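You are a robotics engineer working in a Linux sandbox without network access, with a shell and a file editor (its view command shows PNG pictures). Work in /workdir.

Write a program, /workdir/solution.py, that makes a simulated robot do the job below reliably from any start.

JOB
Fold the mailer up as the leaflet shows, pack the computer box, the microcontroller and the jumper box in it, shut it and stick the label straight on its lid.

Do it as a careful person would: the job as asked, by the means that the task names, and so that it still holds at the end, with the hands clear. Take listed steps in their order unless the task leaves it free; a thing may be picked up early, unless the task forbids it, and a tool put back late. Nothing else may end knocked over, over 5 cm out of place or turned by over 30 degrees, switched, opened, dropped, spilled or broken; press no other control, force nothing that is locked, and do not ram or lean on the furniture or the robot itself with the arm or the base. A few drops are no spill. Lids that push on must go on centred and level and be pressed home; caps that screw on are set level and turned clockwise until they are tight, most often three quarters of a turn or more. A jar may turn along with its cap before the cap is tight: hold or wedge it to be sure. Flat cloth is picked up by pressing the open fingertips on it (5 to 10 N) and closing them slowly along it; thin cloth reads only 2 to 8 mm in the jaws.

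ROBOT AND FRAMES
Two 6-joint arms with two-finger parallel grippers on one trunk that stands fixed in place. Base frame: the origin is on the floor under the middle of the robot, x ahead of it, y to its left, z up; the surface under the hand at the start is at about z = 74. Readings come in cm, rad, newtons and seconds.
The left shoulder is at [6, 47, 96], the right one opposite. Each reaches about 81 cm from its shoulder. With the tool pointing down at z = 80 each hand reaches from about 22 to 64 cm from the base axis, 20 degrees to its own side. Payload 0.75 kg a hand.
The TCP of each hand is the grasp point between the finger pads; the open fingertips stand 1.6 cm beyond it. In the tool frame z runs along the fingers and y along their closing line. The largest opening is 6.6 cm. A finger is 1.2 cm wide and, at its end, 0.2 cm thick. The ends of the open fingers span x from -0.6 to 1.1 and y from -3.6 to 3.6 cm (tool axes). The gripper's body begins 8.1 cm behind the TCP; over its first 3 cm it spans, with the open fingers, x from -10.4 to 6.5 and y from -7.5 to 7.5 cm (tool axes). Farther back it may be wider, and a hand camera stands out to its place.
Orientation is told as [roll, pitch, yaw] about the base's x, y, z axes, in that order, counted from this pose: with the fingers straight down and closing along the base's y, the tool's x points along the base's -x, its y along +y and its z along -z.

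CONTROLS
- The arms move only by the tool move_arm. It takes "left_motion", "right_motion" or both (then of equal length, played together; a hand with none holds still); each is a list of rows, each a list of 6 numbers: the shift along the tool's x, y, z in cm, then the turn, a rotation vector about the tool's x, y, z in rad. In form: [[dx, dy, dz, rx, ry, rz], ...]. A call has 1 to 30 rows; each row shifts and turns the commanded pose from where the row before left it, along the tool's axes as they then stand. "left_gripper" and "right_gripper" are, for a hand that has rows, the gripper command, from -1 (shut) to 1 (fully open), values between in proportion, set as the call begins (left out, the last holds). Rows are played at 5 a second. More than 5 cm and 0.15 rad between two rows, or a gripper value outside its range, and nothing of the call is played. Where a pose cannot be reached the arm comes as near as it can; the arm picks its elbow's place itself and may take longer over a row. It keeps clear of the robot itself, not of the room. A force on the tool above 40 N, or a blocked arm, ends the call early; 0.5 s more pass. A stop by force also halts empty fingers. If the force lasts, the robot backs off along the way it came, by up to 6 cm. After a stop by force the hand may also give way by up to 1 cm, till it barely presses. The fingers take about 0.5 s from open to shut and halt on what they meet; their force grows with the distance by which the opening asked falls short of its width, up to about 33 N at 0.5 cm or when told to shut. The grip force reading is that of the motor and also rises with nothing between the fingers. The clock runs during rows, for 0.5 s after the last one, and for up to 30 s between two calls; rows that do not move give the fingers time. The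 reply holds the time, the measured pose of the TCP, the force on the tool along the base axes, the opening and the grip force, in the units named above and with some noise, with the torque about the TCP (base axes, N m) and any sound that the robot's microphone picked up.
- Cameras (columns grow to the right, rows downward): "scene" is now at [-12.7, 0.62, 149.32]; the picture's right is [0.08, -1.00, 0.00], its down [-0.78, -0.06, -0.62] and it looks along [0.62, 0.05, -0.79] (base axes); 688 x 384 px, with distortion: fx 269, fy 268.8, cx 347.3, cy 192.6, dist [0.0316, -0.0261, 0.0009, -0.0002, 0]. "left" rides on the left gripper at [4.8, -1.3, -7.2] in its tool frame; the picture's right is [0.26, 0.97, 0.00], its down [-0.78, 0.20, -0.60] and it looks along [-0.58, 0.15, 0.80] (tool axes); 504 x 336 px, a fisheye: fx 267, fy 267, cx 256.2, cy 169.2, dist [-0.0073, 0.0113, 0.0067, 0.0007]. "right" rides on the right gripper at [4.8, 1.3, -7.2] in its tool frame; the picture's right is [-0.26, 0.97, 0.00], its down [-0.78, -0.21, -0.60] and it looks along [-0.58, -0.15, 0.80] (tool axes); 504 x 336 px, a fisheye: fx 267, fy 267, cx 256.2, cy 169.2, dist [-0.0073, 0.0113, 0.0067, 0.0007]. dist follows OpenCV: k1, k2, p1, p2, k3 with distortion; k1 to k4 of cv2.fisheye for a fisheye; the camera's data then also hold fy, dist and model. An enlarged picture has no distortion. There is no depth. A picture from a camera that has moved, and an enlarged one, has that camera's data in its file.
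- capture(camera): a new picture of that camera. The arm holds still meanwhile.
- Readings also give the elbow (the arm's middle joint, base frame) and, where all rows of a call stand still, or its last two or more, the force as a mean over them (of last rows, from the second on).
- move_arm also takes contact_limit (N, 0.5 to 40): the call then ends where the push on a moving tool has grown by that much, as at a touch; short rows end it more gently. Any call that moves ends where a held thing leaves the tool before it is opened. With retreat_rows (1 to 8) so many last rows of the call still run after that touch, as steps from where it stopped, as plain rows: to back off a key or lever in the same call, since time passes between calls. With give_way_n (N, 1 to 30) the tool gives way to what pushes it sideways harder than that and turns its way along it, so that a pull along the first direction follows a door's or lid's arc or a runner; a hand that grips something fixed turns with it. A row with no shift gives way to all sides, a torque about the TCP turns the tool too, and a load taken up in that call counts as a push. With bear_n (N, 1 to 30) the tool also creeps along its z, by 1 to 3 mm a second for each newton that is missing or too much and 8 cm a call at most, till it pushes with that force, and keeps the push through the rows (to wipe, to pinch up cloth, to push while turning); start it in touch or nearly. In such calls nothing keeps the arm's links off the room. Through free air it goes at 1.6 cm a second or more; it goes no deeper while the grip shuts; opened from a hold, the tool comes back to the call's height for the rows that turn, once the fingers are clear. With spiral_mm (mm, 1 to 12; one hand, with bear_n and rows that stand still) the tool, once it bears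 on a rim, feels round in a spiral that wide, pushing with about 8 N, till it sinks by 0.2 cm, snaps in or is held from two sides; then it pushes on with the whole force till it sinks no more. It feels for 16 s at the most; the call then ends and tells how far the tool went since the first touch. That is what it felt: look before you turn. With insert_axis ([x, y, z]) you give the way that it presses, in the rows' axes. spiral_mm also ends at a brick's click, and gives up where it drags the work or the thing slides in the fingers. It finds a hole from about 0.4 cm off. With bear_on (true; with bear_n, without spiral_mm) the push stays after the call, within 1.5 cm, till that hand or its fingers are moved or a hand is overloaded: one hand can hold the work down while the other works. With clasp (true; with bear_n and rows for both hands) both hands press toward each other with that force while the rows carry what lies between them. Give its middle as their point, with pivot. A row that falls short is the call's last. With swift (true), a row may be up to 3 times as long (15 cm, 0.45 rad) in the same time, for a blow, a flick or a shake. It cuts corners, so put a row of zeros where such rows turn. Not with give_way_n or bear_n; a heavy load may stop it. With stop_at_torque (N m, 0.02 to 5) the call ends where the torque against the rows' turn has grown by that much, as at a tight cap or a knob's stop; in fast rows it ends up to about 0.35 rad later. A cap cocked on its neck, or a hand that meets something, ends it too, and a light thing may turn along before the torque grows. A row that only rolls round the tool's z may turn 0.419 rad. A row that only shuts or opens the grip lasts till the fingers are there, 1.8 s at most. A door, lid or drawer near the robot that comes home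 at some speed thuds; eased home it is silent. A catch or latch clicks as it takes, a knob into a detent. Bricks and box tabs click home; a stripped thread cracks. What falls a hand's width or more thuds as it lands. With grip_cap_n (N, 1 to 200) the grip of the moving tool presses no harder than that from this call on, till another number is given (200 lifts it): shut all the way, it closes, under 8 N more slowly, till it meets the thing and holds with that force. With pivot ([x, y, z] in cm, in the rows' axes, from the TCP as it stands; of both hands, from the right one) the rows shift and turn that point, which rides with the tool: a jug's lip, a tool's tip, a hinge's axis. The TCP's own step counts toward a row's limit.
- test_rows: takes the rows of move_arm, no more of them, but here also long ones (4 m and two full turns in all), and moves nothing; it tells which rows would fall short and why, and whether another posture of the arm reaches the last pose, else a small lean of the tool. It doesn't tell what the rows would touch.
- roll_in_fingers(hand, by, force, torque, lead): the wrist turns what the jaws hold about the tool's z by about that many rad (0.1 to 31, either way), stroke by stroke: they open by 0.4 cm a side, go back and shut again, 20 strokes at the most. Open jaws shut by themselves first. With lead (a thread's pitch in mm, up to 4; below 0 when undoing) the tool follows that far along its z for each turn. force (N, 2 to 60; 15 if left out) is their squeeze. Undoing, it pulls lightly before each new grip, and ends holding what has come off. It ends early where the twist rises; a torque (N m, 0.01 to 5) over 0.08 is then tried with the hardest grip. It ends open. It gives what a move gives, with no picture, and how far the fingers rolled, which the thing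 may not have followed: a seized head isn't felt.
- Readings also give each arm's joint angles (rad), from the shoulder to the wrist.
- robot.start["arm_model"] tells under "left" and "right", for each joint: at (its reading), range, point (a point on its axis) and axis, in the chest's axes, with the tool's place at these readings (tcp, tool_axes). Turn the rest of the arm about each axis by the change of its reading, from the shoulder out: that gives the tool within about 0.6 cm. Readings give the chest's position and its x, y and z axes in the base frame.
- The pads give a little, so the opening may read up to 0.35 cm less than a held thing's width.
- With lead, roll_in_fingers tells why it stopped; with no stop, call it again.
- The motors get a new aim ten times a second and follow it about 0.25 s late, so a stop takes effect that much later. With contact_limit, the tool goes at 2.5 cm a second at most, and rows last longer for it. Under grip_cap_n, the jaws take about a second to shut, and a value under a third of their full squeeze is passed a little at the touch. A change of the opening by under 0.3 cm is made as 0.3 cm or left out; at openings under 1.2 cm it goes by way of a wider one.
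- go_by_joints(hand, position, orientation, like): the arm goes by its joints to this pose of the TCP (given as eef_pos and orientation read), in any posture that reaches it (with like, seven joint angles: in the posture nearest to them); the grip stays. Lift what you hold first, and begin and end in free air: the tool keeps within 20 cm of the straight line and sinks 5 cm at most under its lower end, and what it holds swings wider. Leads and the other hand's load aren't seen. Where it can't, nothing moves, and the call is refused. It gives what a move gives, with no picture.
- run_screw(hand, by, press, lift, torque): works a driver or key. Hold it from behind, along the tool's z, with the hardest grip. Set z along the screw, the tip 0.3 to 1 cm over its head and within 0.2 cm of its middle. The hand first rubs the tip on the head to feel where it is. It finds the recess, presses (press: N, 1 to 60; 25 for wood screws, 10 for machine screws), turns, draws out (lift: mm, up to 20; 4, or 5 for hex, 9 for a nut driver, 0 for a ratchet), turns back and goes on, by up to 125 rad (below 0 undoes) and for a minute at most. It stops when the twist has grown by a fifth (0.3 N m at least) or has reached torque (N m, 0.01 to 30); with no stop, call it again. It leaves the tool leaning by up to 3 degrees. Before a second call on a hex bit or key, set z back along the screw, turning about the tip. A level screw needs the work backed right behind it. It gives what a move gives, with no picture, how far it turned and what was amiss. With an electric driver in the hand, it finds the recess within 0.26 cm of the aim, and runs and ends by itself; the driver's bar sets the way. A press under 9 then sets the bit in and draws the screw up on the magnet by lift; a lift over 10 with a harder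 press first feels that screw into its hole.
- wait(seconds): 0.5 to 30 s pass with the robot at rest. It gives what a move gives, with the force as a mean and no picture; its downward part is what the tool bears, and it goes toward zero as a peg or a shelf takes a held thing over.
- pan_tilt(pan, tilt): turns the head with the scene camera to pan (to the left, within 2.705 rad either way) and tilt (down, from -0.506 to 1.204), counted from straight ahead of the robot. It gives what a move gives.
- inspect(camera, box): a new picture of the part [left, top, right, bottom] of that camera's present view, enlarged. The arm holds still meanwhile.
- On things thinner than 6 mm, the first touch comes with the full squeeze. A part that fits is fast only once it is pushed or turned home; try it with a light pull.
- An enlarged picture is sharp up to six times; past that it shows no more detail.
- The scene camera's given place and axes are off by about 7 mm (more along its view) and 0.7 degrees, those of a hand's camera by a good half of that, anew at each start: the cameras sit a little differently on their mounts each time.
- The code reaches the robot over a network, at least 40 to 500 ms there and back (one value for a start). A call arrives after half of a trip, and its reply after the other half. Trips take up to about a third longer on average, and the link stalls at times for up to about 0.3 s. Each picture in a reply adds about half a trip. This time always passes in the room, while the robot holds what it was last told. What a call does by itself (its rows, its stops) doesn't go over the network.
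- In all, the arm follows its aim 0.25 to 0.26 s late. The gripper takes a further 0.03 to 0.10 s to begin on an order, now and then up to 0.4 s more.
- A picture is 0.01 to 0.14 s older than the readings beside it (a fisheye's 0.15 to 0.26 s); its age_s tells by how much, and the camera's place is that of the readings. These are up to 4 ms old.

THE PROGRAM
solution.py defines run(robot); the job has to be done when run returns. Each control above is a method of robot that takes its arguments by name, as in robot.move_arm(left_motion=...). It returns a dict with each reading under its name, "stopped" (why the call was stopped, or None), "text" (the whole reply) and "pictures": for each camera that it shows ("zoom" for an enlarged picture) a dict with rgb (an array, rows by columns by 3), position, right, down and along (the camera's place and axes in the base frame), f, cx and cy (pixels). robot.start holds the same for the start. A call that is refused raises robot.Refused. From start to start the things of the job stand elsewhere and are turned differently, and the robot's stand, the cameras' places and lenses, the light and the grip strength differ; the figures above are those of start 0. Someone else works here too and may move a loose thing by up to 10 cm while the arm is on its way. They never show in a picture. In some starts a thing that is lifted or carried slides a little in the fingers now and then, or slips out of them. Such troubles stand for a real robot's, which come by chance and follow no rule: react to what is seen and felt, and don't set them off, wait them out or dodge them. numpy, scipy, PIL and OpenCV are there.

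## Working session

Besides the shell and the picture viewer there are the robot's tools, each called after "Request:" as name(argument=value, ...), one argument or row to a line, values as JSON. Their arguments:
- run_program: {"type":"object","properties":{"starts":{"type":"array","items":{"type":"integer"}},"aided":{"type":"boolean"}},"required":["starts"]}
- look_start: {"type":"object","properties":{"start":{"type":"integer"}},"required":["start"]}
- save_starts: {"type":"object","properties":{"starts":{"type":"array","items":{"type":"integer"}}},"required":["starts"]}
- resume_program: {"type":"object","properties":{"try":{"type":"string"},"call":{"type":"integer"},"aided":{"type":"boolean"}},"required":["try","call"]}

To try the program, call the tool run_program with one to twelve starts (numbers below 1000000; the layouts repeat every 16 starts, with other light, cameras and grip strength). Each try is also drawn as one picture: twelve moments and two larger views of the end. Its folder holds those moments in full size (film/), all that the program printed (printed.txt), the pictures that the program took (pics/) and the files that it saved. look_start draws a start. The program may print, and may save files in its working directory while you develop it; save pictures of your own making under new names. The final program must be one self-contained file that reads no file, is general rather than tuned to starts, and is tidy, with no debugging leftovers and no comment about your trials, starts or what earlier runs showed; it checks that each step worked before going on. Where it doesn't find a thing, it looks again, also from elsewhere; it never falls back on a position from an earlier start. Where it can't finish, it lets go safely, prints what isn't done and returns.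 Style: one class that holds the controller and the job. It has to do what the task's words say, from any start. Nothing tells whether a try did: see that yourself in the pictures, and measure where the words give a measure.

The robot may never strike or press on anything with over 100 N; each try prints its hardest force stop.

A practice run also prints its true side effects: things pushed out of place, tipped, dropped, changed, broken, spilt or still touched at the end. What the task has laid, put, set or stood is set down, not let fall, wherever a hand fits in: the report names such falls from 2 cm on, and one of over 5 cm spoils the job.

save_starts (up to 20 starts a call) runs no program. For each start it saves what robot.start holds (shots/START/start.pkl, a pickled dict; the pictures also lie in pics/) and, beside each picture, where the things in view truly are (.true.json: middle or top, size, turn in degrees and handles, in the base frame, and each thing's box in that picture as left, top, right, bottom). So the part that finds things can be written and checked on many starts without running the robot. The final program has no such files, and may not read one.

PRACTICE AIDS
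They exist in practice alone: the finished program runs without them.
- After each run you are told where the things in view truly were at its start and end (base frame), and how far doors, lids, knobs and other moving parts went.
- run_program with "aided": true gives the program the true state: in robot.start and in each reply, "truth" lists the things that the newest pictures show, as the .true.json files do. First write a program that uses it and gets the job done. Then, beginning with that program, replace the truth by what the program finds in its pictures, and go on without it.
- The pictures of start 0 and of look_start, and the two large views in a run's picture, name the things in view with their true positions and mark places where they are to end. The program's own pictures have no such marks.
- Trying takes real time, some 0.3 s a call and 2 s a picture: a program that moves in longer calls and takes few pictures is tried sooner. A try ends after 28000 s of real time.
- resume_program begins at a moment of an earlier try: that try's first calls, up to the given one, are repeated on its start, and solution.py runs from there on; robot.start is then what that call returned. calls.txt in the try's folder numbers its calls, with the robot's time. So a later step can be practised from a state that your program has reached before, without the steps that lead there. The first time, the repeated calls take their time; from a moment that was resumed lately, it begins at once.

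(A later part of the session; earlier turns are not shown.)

```bash
cd /workdir && cat src/c_see.py src/d_survey.py
```

```text
    # ---- pictures ----

    @staticmethod
    def camera(picture):
        return dict(rgb=picture['rgb'], maps={}, position=vec(*picture['position']), fisheye=picture.get('model') == 'fisheye',
                    axes=np.c_[picture['right'], picture['down'], picture['along']], dist=list(picture.get('dist', [0] * 5)),
                    focus=vec(picture['f'], picture.get('fy', picture['f'])), centre=vec(picture['cx'], picture['cy']))

    def corrected(self, h, q, cam, offset, mount):
        """A hand's camera, moved from where it is read to where the joint offsets and its mount truly put it."""
        (p, R, _, _), (p2, R2, _, _) = self.forward(h, q), self.forward(h, q + offset)
        cam = shifted(cam, np.r_[R @ mount[:3], R @ mount[3:]])
        return shifted(cam, np.r_[p2 - p, rotvec(R2 @ R.T)], p)

    def hand_view(self, h):
        cam = self.camera(self.call('capture', camera=NAME[h])['pictures'][NAME[h]])
        return self.corrected(h, self.joints(h) - self.offset[h], cam, self.offset[h], self.mount[h])

    def aim_head(self, pan, tilt):
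        self.call('pan_tilt', pan=pan, tilt=tilt)
        self.scene = self.camera(self.call('capture', camera='scene')['pictures']['scene'])

    def wide_view(self):
        return shifted(self.camera(self.call('capture', camera='scene')['pictures']['scene']), self.scene_error)

    def scene_view(self, points, margin=0):
        """An enlarged scene picture that holds all these points, with a margin round them."""
        points = np.concatenate([points + vec(x, y, 0) * margin for x in (-1, 1) for y in (-1, 1)])
        pixels, size = project(self.scene, points), vec(*self.scene['rgb'].shape[1::-1])
        half = size / 2 * np.clip((np.ptp(pixels, axis=0) / size).max(), 1 / 6, 1)
        middle = np.clip((pixels.min(0) + pixels.max(0)) / 2, half, size - half)
        box = [int(v) for v in np.r_[middle - half, middle + half]]
        return shifted(self.camera(self.call('inspect', camera='scene', box=box)['pictures']['zoom']), self.scene_error)

    @staticmethod
    def tint(cam, kind):
        """How much of a thing's colour each pixel has, and which pixels are too bright to show a hand."""
        maps = cam['maps']
        if not maps:
            maps['rgb'] = cv2.GaussianBlur(cam['rgb'].astype(np.float32), (0, 0), 0.8)
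            maps['light'] = maps['rgb'].sum(2)
            maps['lit'] = (maps['light'] > 0.3 * np.percentile(maps['light'], 75)).astype(np.float32)
        if kind == 'label':
            return cv2.morphologyEx(maps['rgb'].min(2), cv2.MORPH_CLOSE, np.ones((5, 5))) / 400, np.ones_like(maps['lit'])
        if kind not in maps:
            maps[kind] = maps['rgb'] @ np.float32(TINTS[kind][0]) / (maps['light'] + 30)
        return maps[kind], maps['lit']

    def edges(self, cam, kind, pixels, across, reach):
        """Where a colour ends on lines across an expected edge: the pixels, which were found and which were in plain view."""
        tint, lit = self.tint(cam, kind)
        steps = np.arange(-round(reach) - 3, round(reach) + 3.1, 0.5)
        line = pixels[:, None] + across[:, None] * steps[:, None]
        value, lit = sample(tint, line), sample(lit, line) > 0.5
        drop = (value[:, :-8] + value[:, 2:-6] - value[:, 6:-2] - value[:, 8:]) / 2 * lit[:, 8:] * lit[:, :-8]
        best, inside = drop.argmax(1), ((pixels > 4) & (pixels < vec(*tint.shape[::-1]) - 4)).all(1)
        found = inside & (drop.max(1) > 0.04) & (best > 0) & (best < drop.shape[1] - 1)
        return pixels + across * steps[best + 4][:, None], found, inside & lit.all(1)

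    @staticmethod
    def silhouette(cam, parts, step):
        """Points on the outline that convex parts have together, as weights on their corners; and the outline's direction."""
        points = np.concatenate(parts)
        seen = (points - cam['position']) @ cam['axes']
        flat, pick, rows, hulls, first = seen[:, :2] / seen[:, 2:], np.eye(len(points)), [], [], 0
        for part in parts:
            hull = first + cv2.convexHull(np.float32(1000 * flat[first:first + len(part)]), returnPoints=False).ravel()
            hulls.append((flat[hull], flat[np.roll(hull, -1)] - flat[hull]))
            first += len(part)
            for a, b in zip(hull, np.roll(hull, -1)):
                count = int(np.linalg.norm(points[a] - points[b]) / step)
                rows += [((1 - t) * pick[a] + t * pick[b], pick[b] - pick[a]) for t in (np.arange(count) + 0.5) / max(count, 1)]
        weights, along = map(np.array, zip(*rows))
        at, out = (weights @ seen)[:, :2] / (weights @ seen)[:, 2:], (along @ flat)[:, ::-1] * [1, -1]
        probe = at + out / (np.linalg.norm(out, axis=1)[:, None] + 1e-9) * 0.4 / seen[:, 2].mean()
        free = np.ones(len(at), bool)
        for start, side in hulls:
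            free &= (((probe[:, None] - start) * side[:, ::-1] * [-1, 1]).sum(2) < 0).any(1)
        return weights[free], along[free]

    def fit_shape(self, cam, kind, shape, start, spread, reaches, step=0.4):
        """Fit the values of which `shape` makes convex parts to where a colour ends; also tells the share of outline that agrees."""
        values = start = np.array(start, float)
        for reach in reaches:
            parts = shape(values)
            weights, along = self.silhouette(cam, parts, step)
            points = np.concatenate(parts)
            scale = cam['focus'][0] / np.linalg.norm(points.mean(0) - cam['position'])
            pixels = project(cam, weights @ points)
            across = (project(cam, (weights + 0.01 * along) @ points) - pixels)[:, ::-1] * [1, -1]
            across /= np.linalg.norm(across, axis=1)[:, None] + 1e-9
            target, found, visible = self.edges(cam, kind, pixels, across, max(2, reach * scale))
            if found.sum() < 12:
                return values, 0
            trust = 1 / (1 + np.maximum(0, (weights @ points)[found, 2] - points[:, 2].min() - RIM) / 4)

            def misses(v):
                off = ((project(cam, weights[found] @ np.concatenate(shape(v))) - target[found]) * across[found]).sum(1)
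                return np.r_[trust * off * 10 / scale, (v - start) / spread]

            fit = least_squares(misses, values, loss='cauchy', f_scale=max(1, 3 * reach), x_scale=spread, max_nfev=6)
            values = fit.x
        return values, (np.abs(fit.fun[:len(trust)]) < 1.8).sum() / max((visible | found).sum(), 0.4 * len(found))

    @staticmethod
    def top_view(cam, image, height):
        """A picture as from straight above, true for what lies at this height over the table."""
        pixels = project(cam, np.c_[GRID.reshape(-1, 2), np.full(GRID[..., 0].size, TABLE + height)])
        inside = ((pixels > 0) & (pixels < image.shape[::-1])).all(1)
        return np.float32(sample(image, pixels) * inside).reshape(GRID.shape[:2])

    @staticmethod
    def search(vote, outline, yaws, rim):
        """Where in a top view of votes from -1 to 1 a shape lies best: its score and its place (x, y, yaw)."""
        half, best = int(2 * np.linalg.norm(outline, axis=1).max()) + rim, (0, None)
        vote = cv2.copyMakeBorder(np.float32(vote), half, half, half, half, cv2.BORDER_CONSTANT)
        for yaw in yaws:
            points = (outline @ about('z', yaw)[:2, :2].T * 2 + half)[:, ::-1].round().astype(np.int32)
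            inside = cv2.fillPoly(np.zeros((2 * half + 1,) * 2, np.float32), [points], 1)
            shape = 2 * inside - cv2.dilate(inside, np.ones((2 * rim + 1,) * 2))
            score = cv2.matchTemplate(vote, shape, cv2.TM_CCORR) / np.abs(shape).sum()
            if score.max() > best[0]:
                best = score.max(), vec(*GRID[np.unravel_index(score.argmax(), score.shape)], yaw)
        return best

    @staticmethod
    def outline_samples(step=0.6):
        """Points along the flat blank's outline and the outward normals there."""
        points, normals = [], []
        for a, b in zip(OUTLINE, OUTLINE[1:]):
            length, along = np.linalg.norm(b - a), unit(b - a + 1e-9)
            for d in np.linspace(0.4, length - 0.4, max(0, int((length - 0.4) / step))):
                points.append((*(a + along * d), CARD))
                normals.append((-along[1], along[0], 0))
        return np.array(points), np.array(normals)

    def match_outline(self, cam, place, reach):
        """Find where the card ends beside each point of the blank's outline: (points, pixels, pixel normals)."""
        points, normals = self.outline_samples()
        normals = normals @ about('z', place[2]).T
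        points[((cam['position'] - self.to_world(points, place)) * normals).sum(1) > 0, 2] = 0
        world = self.to_world(points, place)
        pixels = project(cam, world)
        across = (project(cam, world + 0.1 * np.cross(normals, [0, 0, 1])) - pixels)[:, ::-1] * [-1, 1]
        across /= np.linalg.norm(across, axis=1)[:, None] + 1e-9
        across *= np.sign(((project(cam, world + 0.1 * normals) - pixels) * across).sum(1))[:, None]
        pixels, found, _ = self.edges(cam, 'card', pixels, across, reach)
        return points[found], pixels[found], across[found]

    def outline_misses(self, cam, place, matches):
        points, pixels, across = matches
        return ((project(cam, self.to_world(points, place)) - pixels) * across).sum(1)

    def search_blank(self, cam):
        """The flat blank's rough place, from its shape in a top view of the table."""
        brown, lit = (self.top_view(cam, image, 0) for image in self.tint(cam, 'card'))
        light, (x, y) = self.top_view(cam, cam['maps']['light'], 0), GRID.transpose(2, 0, 1)
        lit *= light > 0.5 * np.percentile(light[(np.abs(y) < 55) & (x > 0)], 70)
        grey, card = np.percentile(brown[(lit > 0) & (np.abs(y) < 30) & (x > 0) & (x < 60)], [20, 80])
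        score, place = self.search(np.clip(2 * (brown - grey) / (card - grey) - 1, -1, 1) * lit, OUTLINE, range(-45, 46, 3), 4)
        self.card_levels = grey, card
        return place if score > 0.4 else None

    def fit_blank(self, cam, place):
        """The flat blank's exact place near a rough one, or None."""
        for reach in (14, 7, 3, 3):
            matches = self.match_outline(cam, place, reach)
            if len(matches[0]) < 40:
                return None
            fit = least_squares(lambda p: self.outline_misses(cam, p, matches), place, loss='cauchy', f_scale=reach / 3)
            place = fit.x
        return place if (np.abs(fit.fun) < 2).sum() > 70 else None

    def fit_camera(self, cam):
        """Outline matches in a picture from a camera whose pose is known only to some degrees."""
        brown, lit = self.tint(cam, 'card')
        turns = np.radians(np.mgrid[-9:10:3, -9:10:3, -9:10:3].reshape(3, -1).T)
        points, normals = self.outline_samples(1.5)
        inner, outer = (self.to_world(points + side * normals) for side in (-0.9, 0.9))

        def contrast(turn):
            moved = shifted(cam, np.r_[0, 0, 0, turn])
            a, b = project(moved, inner), project(moved, outer)
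            return (np.clip(sample(brown, a) - sample(brown, b), -0.1, 0.1) * sample(lit, a) * sample(lit, b)).sum()

        tries = []
        for turn in sorted(turns, key=contrast)[-3:]:
            change = np.r_[0, 0, 0, turn]
            for reach in (20, 10, 5, 3):
                matches = self.match_outline(shifted(cam, change), self.place, reach)
                fit = least_squares(lambda c: np.r_[self.outline_misses(shifted(cam, c), self.place, matches), c[:3] / 2, c[3:] * 7],
                                    change, loss='cauchy', f_scale=max(0.7, reach / 5), x_scale=[1, 1, 1, .03, .03, .03], max_nfev=8)
                change = fit.x
            tries.append(tuple(part[np.abs(fit.fun[:-6]) < 2] for part in matches))
        return max(tries, key=lambda matches: len(matches[0]))

    def solve_calibration(self, scene, shots):
        """Fit joint offsets, camera mounts and the blank's place to all pictures. Returns the share of points that fit."""
        spread = np.r_[[0.04] * 6, [0.3] * 3, [0.006] * 3]
        spread = np.r_[spread, spread, [0.5] * 3, [0.008] * 3, 3, 3, 5]
        start = np.r_[np.zeros(30), self.place]

        def cameras(z):
            arm = {LEFT: z[:12], RIGHT: z[12:24]}
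            return [shifted(scene, z[24:30])] + [self.corrected(h, q, cam, arm[h][:6], arm[h][6:]) for h, q, cam in shots]

        def misses(z):
            parts = [self.outline_misses(cam, z[30:], found) for cam, found in zip(cameras(z), matches)]
            return np.concatenate(parts + [2 * (z - start) / spread])

        matches = [self.match_outline(scene, self.place, 4)] + [self.fit_camera(cam) for _, _, cam in shots]
        z = least_squares(misses, start, loss='soft_l1', f_scale=3, x_scale=spread, max_nfev=12).x
        matches = [self.match_outline(cam, z[30:], 5) for cam in cameras(z)]
        fit = least_squares(misses, z, loss='soft_l1', x_scale=spread, max_nfev=8)
        z = fit.x
        for h, part in ((LEFT, z[:12]), (RIGHT, z[12:24])):
            self.goal[h] = self.goal[h][0] + part[:6] - self.offset[h], self.goal[h][1]
            self.offset[h], self.mount[h] = part[:6], part[6:]
        self.scene_error, self.place = z[24:30], z[30:]
        return min((np.abs(self.outline_misses(cam, self.place, found)) < 2.5).sum() / max(len(found[0]), 70)
                   for cam, found in zip(cameras(z), matches))

    # ---- getting to know the scene ----

    def blank_view(self, place):
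        corners = [(x, y, 0) for x in (-14, 31) for y in (-25, 25)]
        return self.scene_view(self.to_world(corners, place))

    def find_blank(self):
        """The flat blank's place and an enlarged picture of it."""
        for pan, tilt in ((0, 0.9), (0.25, 0.8), (-0.25, 1.0)):
            self.aim_head(pan, tilt)
            rough = self.search_blank(shifted(self.scene, self.scene_error))
            if rough is not None:
                view = self.blank_view(rough)
                place = self.fit_blank(view, rough)
                if place is not None:
                    return place, view
        raise Setback('the flat mailer was not found')

    def calibrate(self):
        """Look at the flat blank from several postures and work out where hands and cameras truly are."""
        views = [((0, 13, 14), 0, 0, 0), ((0, 18, 12), -95, 45, -90), ((2, 18, 12), -95, 45, 0), ((4, 14, 14), -90, 15, 90),
                 ((2, 15, 13), -60, 25, 0), ((2, 15, 14), -15, 30, 0)]
        for _ in range(3):
            for h in NAME:
                self.jump(h, vec(30, 30 * h, 100), DOWN)
            self.scene_error = np.zeros(6)
            self.place, scene = self.find_blank()
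            middle, shots = vec(max(self.place[0], 32), np.clip(self.place[1], -8, 8), TABLE), []
            for point, azimuth, tilt, roll in views:
                axes = {h: lean(azimuth * h, tilt, roll * h) for h in NAME}
                targets = {h: self.posture(h, middle + vec(1, h, 1) * point - axes[h] @ TIP, axes[h]) for h in NAME}
                targets = {h: [q] for h, q in targets.items() if q is not None}
                self.swing(targets, rest=1)
                for h in targets:
                    picture = self.call('capture', camera=NAME[h])['pictures'][NAME[h]]
                    shots.append((h, self.joints(h) - self.offset[h], self.camera(picture)))
            if self.solve_calibration(scene, shots) > 0.7:
                return
        raise Setback('the hands could not be calibrated on the blank')

    def find_strip(self):
        """How far the free part of the table reaches: right to the mat, left to the card frames and ahead to the leaflet."""
        cam, (x, y) = self.wide_view(), GRID.transpose(2, 0, 1)
        known = np.zeros(x.shape, np.uint8)
        for outline in [self.to_world(np.c_[OUTLINE, 0 * OUTLINE[:, 0]])] + [corners(*thing)[:4] for thing in self.things.items()]:
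            cv2.fillPoly(known, [np.int32(2 * (outline[:, :2] - GRID[0, 0]))[:, ::-1]], 1)
        open_table = (self.top_view(cam, self.tint(cam, 'card')[1], 0) > 0.9) & (cv2.dilate(known, np.ones((7, 7))) == 0)
        beside, ahead = open_table & (x > 28) & (x < 53), open_table & (x > 52) & (np.abs(y - self.things['label'][1] - 28) < 15)
        green = self.top_view(cam, self.tint(cam, 'mat')[0], 0.6) > TINTS['mat'][1]
        brown = self.top_view(cam, self.tint(cam, 'card')[0], 1.5) > 0.3 * self.card_levels[0] + 0.7 * self.card_levels[1]
        light = self.top_view(cam, cam['maps']['light'], 0)
        white = light > 1.18 * np.percentile(light[ahead & (x < 60)], 80)
        right = y[0, ((green & beside).sum(0) > 6) & (y[0] < self.place[1] - 15)]
        left = y[0, ((brown & beside).sum(0) > 4) & (y[0] > self.place[1] + 15)]
        back = x[((white & ahead).sum(1) > 8) & (x[:, 0] > self.things['label'][0] + 20), 0]
        self.strip = right.max(initial=-99) + 0.5, left.min(initial=99) - 0.5, back.min(initial=75) - 0.5

    def fit_thing(self, cam, name, pose, reaches=(1.2, 0.6, 0.3, 0.2)):
        """A thing's exact pose near a rough one, or None."""
        values, share = self.fit_shape(cam, name, lambda v: [corners(name, vec(v[0], v[1], pose[2], v[2]))],
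                                       pose[[0, 1, 3]], vec(2, 2, 20), reaches, 0.25)
        return vec(values[0], values[1], pose[2], values[2]) if share > 0.55 else None

    def search_thing(self, cam, name, height):
        """A thing's rough pose on the free part of the table, or None."""
        tint, lit = (self.top_view(cam, image, height + SIZES[name][2] * 0.7) for image in self.tint(cam, name))
        x, y = GRID.transpose(2, 0, 1)
        allowed = (x > 19) & (x < 74) & (y > self.strip[0] - 6) & (y < self.strip[1] + 12)
        if name == 'label':
            allowed &= (x < 60) & (y < self.place[1] - 10)
            vote = np.interp(tint, np.percentile(tint[allowed], [10, 99.5]), [-1, 1])
        else:
            vote = np.clip((tint - TINTS[name][1]) / 0.04, -1, 1) * lit
            vote[self.top_view(cam, self.tint(cam, 'mat')[0], 0.6) > 0.09 + 0.05 * (name == 'jumper box')] = -1
        yaws = range(-130, -49, 5) if name == 'label' else range(-90, 90, 9)
        score, place = self.search(np.where(allowed, vote, -1), corners(name, np.zeros(4))[:4, :2], yaws, 2)
        return vec(place[0], place[1], TABLE + height, place[2]) if score > (0.47 if name == 'label' else 0.3) else None

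    def views(self):
        """Pictures of the table: from the head with the hands out of its way, then from each hand."""
        for out in (37, 45):
            for h in NAME:
                self.park(h, out)
            yield self.wide_view()
        for h in NAME:
            self.travel(h, (vec(38, self.place[1] + 19 * h, TABLE + 27), lean(0, 25, 180)), 6.6)
            yield self.hand_view(h)
            self.park(h)

    def find(self, name):
        """Find one of the goods, or the label and with it its feeder."""
        for cam in self.views():
            pose = self.search_thing(cam, name, SIZES['feeder'][2] if name == 'label' else 0)
            if pose is not None:
                pose = self.fit_thing(cam if cam['fisheye'] else self.scene_view(corners(name, pose), 4), name, pose)
            if pose is not None:
                self.things[name] = pose
                if name == 'label':
                    self.things['feeder'] = vec(pose[0] - 6 * sind(pose[3]), pose[1] + 6 * cosd(pose[3]), TABLE, pose[3] + 90)
                return pose
        raise Setback(f'the {name} was not found')

    def overlap(self, cam, vote, place, angles, slack=0):
        """How well the mailer's shape covers what looks like card when shifted by up to `slack` cells, and that shift."""
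        mask = np.zeros(vote.shape, np.float32)
        for slab in slabs(angles):
            hull = cv2.convexHull(np.int32(4 * project(cam, self.to_world(slab, place)) - 6))
            cv2.fillConvexPoly(mask, hull, 1, shift=4)
        shape = 1.5 * mask - 0.5 * cv2.dilate(mask, np.ones((7, 7)))
        score = cv2.matchTemplate(cv2.copyMakeBorder(vote, *[slack] * 4, cv2.BORDER_CONSTANT), shape, cv2.TM_CCORR)
        return score.max(), 4 * (vec(*np.unravel_index(score.argmax(), score.shape)[::-1]) - slack)

    def fit_mailer(self, cam, doubtful):
        """The part-folded mailer's place and crease angles in a picture, and the share of its outline that agrees."""
        (brown, lit), (grey, card) = self.tint(cam, 'card'), self.card_levels
        vote = np.float32(np.clip(4 * (brown - grey) / (card - grey) - 2, -1, 1) * lit)
        vote, place, angles = cv2.resize(vote, None, fx=0.25, fy=0.25, interpolation=cv2.INTER_AREA), self.place, dict(self.angles)
        for turns in (range(-24, 25, 4), range(-3, 4, 2)):
            tries = [(*self.overlap(cam, vote, place + (0, 0, turn), angles, 24), turn) for turn in turns]
            _, shift, turn = max(tries, key=lambda found: found[0])
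            origin, *ends = project(cam, self.to_world((0, 0, 3), place) + np.eye(3)[[2, 0, 1]] * [1, 1, 0])
            place = place + (*np.linalg.solve((ends - origin).T, shift), turn)
            for panel, (low, high) in doubtful.items():
                angles[panel] = max(np.linspace(low, high, 1 + int((high - low) / 5)), key=lambda angle: self.overlap(
                    cam, vote, place, {**angles, panel: angle})[0] - 0.05 * abs(angle - self.angles.get(panel, 0)))
        loose = self.loose_creases(doubtful)

        def shape(v):
            return [self.to_world(slab, v[:3]) for slab in slabs({**angles, **dict(zip(loose, v[3:]))})]

        values, share = self.fit_shape(cam, 'card', shape, [*place, *(angles.get(panel, 0) for panel in loose)],
                                       vec(2, 2, 8, *[3] * len(loose)), (1.2, 0.6, 0.3), 0.6)
        return values[:3], {**angles, **dict(zip(loose, values[3:]))}, share

    def loose_creases(self, doubtful):
        """The creases whose angles are to be read from a picture: the doubtful ones and those that the tall parts stand on."""
        return list(dict.fromkeys([*doubtful, *([('wall', BACK), 'lid'] if self.angles.get(('wall', BACK)) else [])]))

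    def locate(self, doubtful=None):
        """See where the mailer is now. Creases named with a range of angles are looked for all over that range."""
        for margin in (3, 11, 4, 16, 4):
            view = self.scene_view(self.to_world(np.concatenate(slabs(self.angles))), margin)
            place, angles, share = self.fit_mailer(view, doubtful or {})
            moved = np.linalg.norm(place[:2] - self.place[:2])
            if share > 0.4 or margin > 10:
                self.place = place
            if share > 0.55 and margin < 10 and moved < 4:
                self.angles = angles
                return
        raise Setback('the mailer was lost from sight')
```

```bash
cd /workdir && cat src/e_place.py src/g_pack.py src/h_shut.py
```

```text
    # ---- making room ----

    def choose_work_place(self):
        """Where the flat mailer leaves the hands room between the feeder, the frames and the robot."""
        x, y = self.things['label'][:2]
        self.work_place = vec(np.interp(x, [42, 47], [33.4, 34.2]), np.clip(min(y + 27.5, self.strip[1] - 25.3), -6, 12.5), -6)

    @staticmethod
    def distances(outlines):
        """A top view that tells each cell's distance from the nearest of these outlines."""
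        free = np.ones(GRID.shape[:2], np.uint8)
        for outline in outlines:
            cv2.fillPoly(free, [np.int32(np.round(2 * (outline[:, :2] - GRID[0, 0])))[:, ::-1]], 0)
        return cv2.distanceTransform(free, cv2.DIST_L2, 5) / 2

    def wanted_place(self):
        """The work place, adjusted to the left hand's reach and to the room that the mailer takes up at present."""
        x, y, yaw = self.work_place
        if not self.angles.get(('wall', BACK)):
            return vec(min(33.4, self.strip[2] - 29.8), max(y, -4.4), yaw)
        return vec(x, max(y, -1) if self.angles.get(('top', LEFT), 0) > 75 else y, yaw)

    def parking_spots(self, name, ignored=None, reserved=()):
        """Places for one of the goods out of the way of the folding, the best first; none if it can stay."""
        def gaps(outlines, spots, fingers=0):
            points = np.mgrid[-1:1:9j, -1:1:7j, 0:1].reshape(3, -1).T * vec(*SIZES[name]) / 2
            points = np.r_[points, [(x, side * (SIZES[name][1] / 2 + fingers), 0) for x in (-1, 0, 1) for side in (1, -1)]]
            cells = np.array([2 * ((points @ about('z', spot[3]).T + spot[:3])[:, :2] - GRID[0, 0]) for spot in spots])
            return sample(self.distances(outlines), cells[..., ::-1]).min(1)

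        def field(x0, x1, y0, y1):
            return np.array([(x0, y0, 0), (x1, y0, 0), (x1, y1, 0), (x0, y1, 0)])

        blank, here, (right, left, back) = np.c_[OUTLINE, 0 * OUTLINE[:, 0]], self.things[name], self.strip
        swept = [self.to_world(blank, place) for place in np.linspace(self.place, self.wanted_place(), 5)]
        busy = swept[1:] + [self.to_world(field(*room), self.work_place) for room in HAND_ROOM] + list(reserved)
        if gaps(busy, [here])[0] > 0.3:
            return []
        others = [corners(*thing)[:4] for thing in self.things.items() if thing[0] not in (name, ignored)]
        others += [field(0, 84, -69, max(right, -69)), field(0, self.things['label'][0] + 9, min(left, 69), 69),
                   field(0, 84, min(left + 3, 69), 69), field(0, 22.5, -69, 69), field(back, 84, -69, 69)]
        spots = np.array([(here[0] + x / 2, here[1] + y / 2, TABLE, yaw) for x in range(-24, 29, 1) for y in range(-32, 33, 2)
                          for yaw in (here[3], self.work_place[2], self.work_place[2] - 90 * np.sign(here[1] - self.place[1]))])
        room = np.minimum(np.minimum(gaps(busy + swept[:1], spots), gaps(others, spots, 1.2) + 0.3), 1.3)
        cost = 0.035 * np.linalg.norm(spots[:, :2] - here[:2], axis=1) + 0.05 * (spots[:, 3] != here[3])
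        return [spots[i] for i in np.argsort(cost - room)[:40] if room[i] > 0.2]

    def parking_spot(self, name):
        """Where to put one of the goods, or None. The jumper box also makes way for the computer box."""
        reserved = []
        if name == 'jumper box':
            for spot in self.parking_spots('computer box', name)[:1]:
                reserved.append(corners('computer box', np.r_[0, 0, 0, spot[3]])[:4] * 1.35 + spot[:3])
        spots = (spot + (0, 0, 0, flip) for spot in self.parking_spots(name, reserved=reserved) for flip in (0, 180))
        return next((spot for spot in spots if self.plan_carry(name, spot)), None)

    def shift_mailer(self):
        """Slide the mailer to the work place, one hand pressing on each of its sides."""
        start, end = self.place, self.wanted_place()

        def at(h, up, force=0):
            if self.angles.get(('top', h), 0) > 75:
                return self.way((-0.5, 7.9 * h, RIM + 0.3 + up), lean(-90 * h, 50, -90 * h), -force * UP)
            return self.way((np.clip(32 - start[0], 0, 4), 11.5 * h, CARD + 0.2 + up), lean(-90 * h, 30, -90 * h), -force * UP)

        for h in NAME:
            self.travel(h, at(h, 4), 0)
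        self.move({h: [at(h, 1), at(h, 0, 3), at(h, 0, 6)] for h in NAME}, speed=5, rest=1)
        ways = {h: [] for h in NAME}
        for self.place in np.linspace(start, end, 5)[1:]:
            for h in NAME:
                ways[h].append(at(h, 0, 6))
        self.move(ways, speed=4, rest=2)
        lead = dict.fromkeys(NAME, 0)
        for _ in range(3):
            lag = {h: np.clip(ways[h][-1][0] - self.pose(h)[0], -1, 1) * (1, 1, 0) for h in NAME}
            if np.linalg.norm(list(lag.values()), axis=1).max() < 0.2:
                break
            lead = {h: lead[h] + lag[h] for h in NAME}
            self.move({h: (ways[h][-1][0] + lead[h], *ways[h][-1][1:]) for h in NAME}, speed=3, rest=2)
        self.move({h: [at(h, 0, 6), at(h, 0), at(h, 4)] for h in NAME})

    def settle(self, doubtful=None, slack=1):
        """Take the hands away, look at the mailer and slide it back to the work place if it has strayed."""
        for attempt in range(4):
            for h in NAME:
                self.park(h)
            self.locate(doubtful)
            if attempt == 3 or (np.abs(self.place - self.wanted_place()) < slack * vec(0.9, 1.3, 3)).all():
                return
            self.shift_mailer()

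    # ---- moving the goods ----

    def plan_carry(self, name, target, side=0):
        """The hand, the half turn and the two tilts with which a thing can be taken and set down at a target, or None."""
        best, source = (-np.inf, None), self.things.pop(name)
        hands = (LEFT, RIGHT) if source[1] > self.place[1] else (RIGHT, LEFT)
        for askew, h, tilt, flip in itertools.product((0, 12, -12, 22, -22), hands, (16, 22, 27), (0, 180)):
            take, put = ([self.holding(name, pose, up, tilt, turn) for up in (0, 7)]
                         for pose, turn in ((source + (0, 0, 0, flip), askew), (target, side)))
            score = min(self.clearance(h, take, 6.6, True), self.clearance(h, put, SIZES[name][1] + 0.6, True) + 1.5)
            best = max(best, (score - abs(askew) / 20, (h, flip, tilt, askew)), key=lambda option: option[0])
            if best[0] > 1.2 - abs(askew) / 20:
                break
        self.things[name] = source
        return best[1]

    def holding(self, name, pose, up, tilt, side=0, force=0):
        """A waypoint that has a thing between the fingers whose lowest edge is `up` above a pose (x, y, z, yaw)."""
        R = about('z', pose[3]) @ about('x', side) @ lean(0, tilt, 180)
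        return self.spot(pose[:3] + (GRIP_HEIGHT + up + abs(sind(side)) * SIZES[name][1] / 2) * UP, R, -force * UP)

    def carry(self, name, target, side=0, height=8):
        """Take a thing by its long sides and set it down at a pose, tipped sideways if the hand needs the room."""
        plan = self.plan_carry(name, target, side)
        if plan is None:
            raise Setback(f'the {name} is out of reach')
        (h, flip, tilt, askew), size, source = plan, vec(*SIZES[name]), self.things.pop(name)

        def take(up):
            return self.holding(name, source + (0, 0, 0, flip), up, tilt, askew)

        def put(up, force=0):
            return self.holding(name, target, up, tilt, side, force)

        def check():
            if abs(self.width(h) - size[1] + 0.12) > 0.5:
                self.move({h: self.goal_way(h)}, rest=2, grip={h: 6.6}, grip_cap_n=200)
                self.move({h: self.goal_way(h, 6 * UP)})
                raise Setback(f'the {name} is not in the hand')

        self.travel(h, take(5), min(6.6, size[1] + 2))
        source = self.fit_thing(self.hand_view(h), name, source)
        if source is None:
            raise Setback(f'the {name} is no longer where it was')
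        self.move({h: [take(2), take(0)]}, speed=6, rest=1)
        self.move({h: take(0)}, rest=4, grip={h: 0}, grip_cap_n=22)
        check()
        self.move({h: take(min(height, 4))}, speed=6, carrying=True)
        check()
        load = np.mgrid[-1:1:5j, -1:1:3j, 0:2:2j].reshape(3, -1).T * size / 2 - GRIP_HEIGHT * UP
        self.travel(h, put(height), load=load @ lean(0, tilt, 180) + TIP)
        check()
        self.move({h: [put(1), put(0.3)]}, speed=5, carrying=True)
        self.move({h: put(0, 1)}, speed=2, rest=1, carrying=True)
        self.move({h: put(0)}, rest=2, grip={h: size[1] + 0.6}, grip_cap_n=200)
        self.move({h: [put(2), put(height + 1)]}, speed=8)

    def is_packed(self, name):
        """Whether enough of a thing's colour shows in the mailer's opening."""
        rim = self.to_world([(x, y, RIM) for x, y in ((5.5, 8), (-5.5, 8), (-5.5, -8), (5.5, -8))])
        cam = self.scene_view(rim, 3)
        tint, lit = self.tint(cam, name)
        opening = cv2.fillPoly(np.zeros(tint.shape, np.uint8), [np.int32(project(cam, rim))], 1) > 0
        share = ((tint > TINTS[name][1]) * lit)[opening].mean()
        return share * 11 * 16 > 0.3 * SIZES[name][0] * SIZES[name][1]

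    # ---- shutting ----

    def hold_goods(self, h):
        """Hold the packed mailer down through the box that lies on top."""
        x, y, z, _ = SLOTS['jumper box']
        self.pin(h, [((x - 1.6, y + 0.6 * h), about('x', -h * out) @ lean(0, 10, 180)) for out in (0, 10, 20, 28)], 0, 16, z + SIZES['jumper box'][2])

    def hold_wall(self, h):
        """Hold the mailer down by the top of a side wall, from outside the lid's way."""
        self.pin(h, [((-0.5, 7.9 * h), lean(-90 * h, tilt, -90 * h)) for tilt in (56, 48)], 0, 14, RIM)

    def crease_tuck(self):
        """Take the tuck from the side and bend it over, no farther than it has to go later: its spring holds the lid."""
        def at(angle, inset=0):
            point = folded('tuck', (27.2, 5.4 + inset, CARD / 2), {**self.angles, 'tuck': angle})
            return self.way(point, about('y', -angle) @ lean(-90, 62, 180), by=vec(0.35, 0, 1.5))

        self.travel(LEFT, at(0, 5), 4)
        self.move({LEFT: at(0)}, speed=7)
        self.move({LEFT: at(0)}, rest=4, grip={LEFT: 0}, grip_cap_n=25)
        if self.width(LEFT) < 0.08:
            self.move({LEFT: [at(0), at(0), at(0, 6)]}, grip={LEFT: 4}, grip_cap_n=200)
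            raise Setback('the tuck is not in the hand')
        self.move({LEFT: [at(angle) for angle in np.linspace(0, 100, 9)]}, rest=2)
        self.move({LEFT: [at(angle) for angle in (85, 68, 50)]})
        self.move({LEFT: at(50)}, rest=1, grip={LEFT: 2.5}, grip_cap_n=200)
        self.move({LEFT: at(50, 6)}, speed=10)
        self.angles['tuck'] = 48

    def fold_wing(self, h):
        """Push a wing in, so far that it springs back to square."""
        panel = 'wing', h
        first = min(self.angles.get(panel, 0), 30)

        def at(angle, force=1, gap=0.2, reach=4.0):
            def point(gap, angle):
                return folded(panel, (16.6, (7.64 + reach) * h, -gap), {**self.angles, panel: angle})

            lead = angle + np.interp(angle, [90, 140], [0, 22])
            push = force * np.interp(angle, [0, 20, 60, 125, 158], [0, 2, 2.5, 3, 6]) * (point(0, lead) - point(1, lead))
            return self.way(point(gap, angle), lean(-90 * h, np.interp(angle, [0, 100], [45, 68]), -90 * h), push, vec(-0.15, 0, 1.6))

        self.travel(h, at(first, 0, 3, 9), 0)
        self.move({h: at(first, 0, 3)})
        self.move({h: [at(angle) for angle in np.linspace(first, 158, 12)]}, speed=6, rest=1)
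        self.call('wait', seconds=10)
        self.move({h: [at(angle, 0) for angle in (125, 100, 80)] + [at(80, 0, 4)]}, speed=10)
        self.angles[panel] = 90

    def shut_lid(self):
        """With one finger on the tuck and one on the lid, lead the tuck in behind the front wall, then press the lid down."""
        def face(panel, x, lid, tuck):
            angles = {**self.angles, 'lid': lid, 'tuck': tuck}
            point, deeper = (folded(panel, (x, 0, z), angles) for z in (0, 1))
            return point, deeper - point

        def axes(lid, tilt):
            return about('x', np.interp(lid, [0, 62], [-42, -12])) @ lean(0, tilt, 90)

        def on_tuck(lid, tuck, tilt, width, along=4.0, gap=0):
            point, inward = face('tuck', 23 + along, lid, tuck)
            push = (tuck - 50) / 19 * inward + np.interp(lid, [12, 30], [0, 1.8]) * face('lid', 20, lid, tuck)[1]
            return self.way(point - gap * inward, axes(lid, tilt), push, vec(0.7, -width / 2 - 0.05, 1.6))

        def on_lid(lid, tilt, along, force=2, gap=0):
            point, inward = face('lid', 11.97 + along, lid, 90)
            return self.way(point - gap * inward, axes(lid, tilt), force * inward, vec(0.7, 2.45, 1.6))

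        self.travel(LEFT, on_tuck(0, 50, -7, 6, gap=3), 6)
        self.move({LEFT: on_tuck(0, 50, -7, 6, gap=1)})
        self.move({LEFT: [on_tuck(*step, 6) for step in ((0, 55, -8), (5, 75, -12), (12, 95, -10))]}, speed=4)
        self.move({LEFT: on_tuck(14, 97, -8, 4.7)}, grip={LEFT: 4.7}, speed=2, rest=1)
        self.move({LEFT: [on_tuck(*step, 4.7) for step in ((20, 100, -3), (30, 104, 5), (48, 110, 17))]}, speed=4)
        self.move({LEFT: [on_tuck(*step, 4.7) for step in ((55, 112, 22), (62, 113, 26))]}, speed=3)
        self.move({LEFT: on_tuck(71, 110, 26, 4.7, 3.8)}, speed=3)
        self.move({LEFT: [on_lid(74, 18, 8.2), on_lid(77, 10, 9.3)]}, speed=3)
        self.move({LEFT: [on_lid(84, 8, 9.3), on_lid(90, 8, 9.3, 3), on_lid(92, 8, 9.3, 5)]}, speed=3, rest=1)
        self.call('wait', seconds=20)
        self.move({LEFT: [on_lid(90, 8, 9.3, 0), on_lid(90, 8, 9.3, 0, 5)]}, speed=6)
        self.angles.update({'lid': 90, 'tuck': 90})
```

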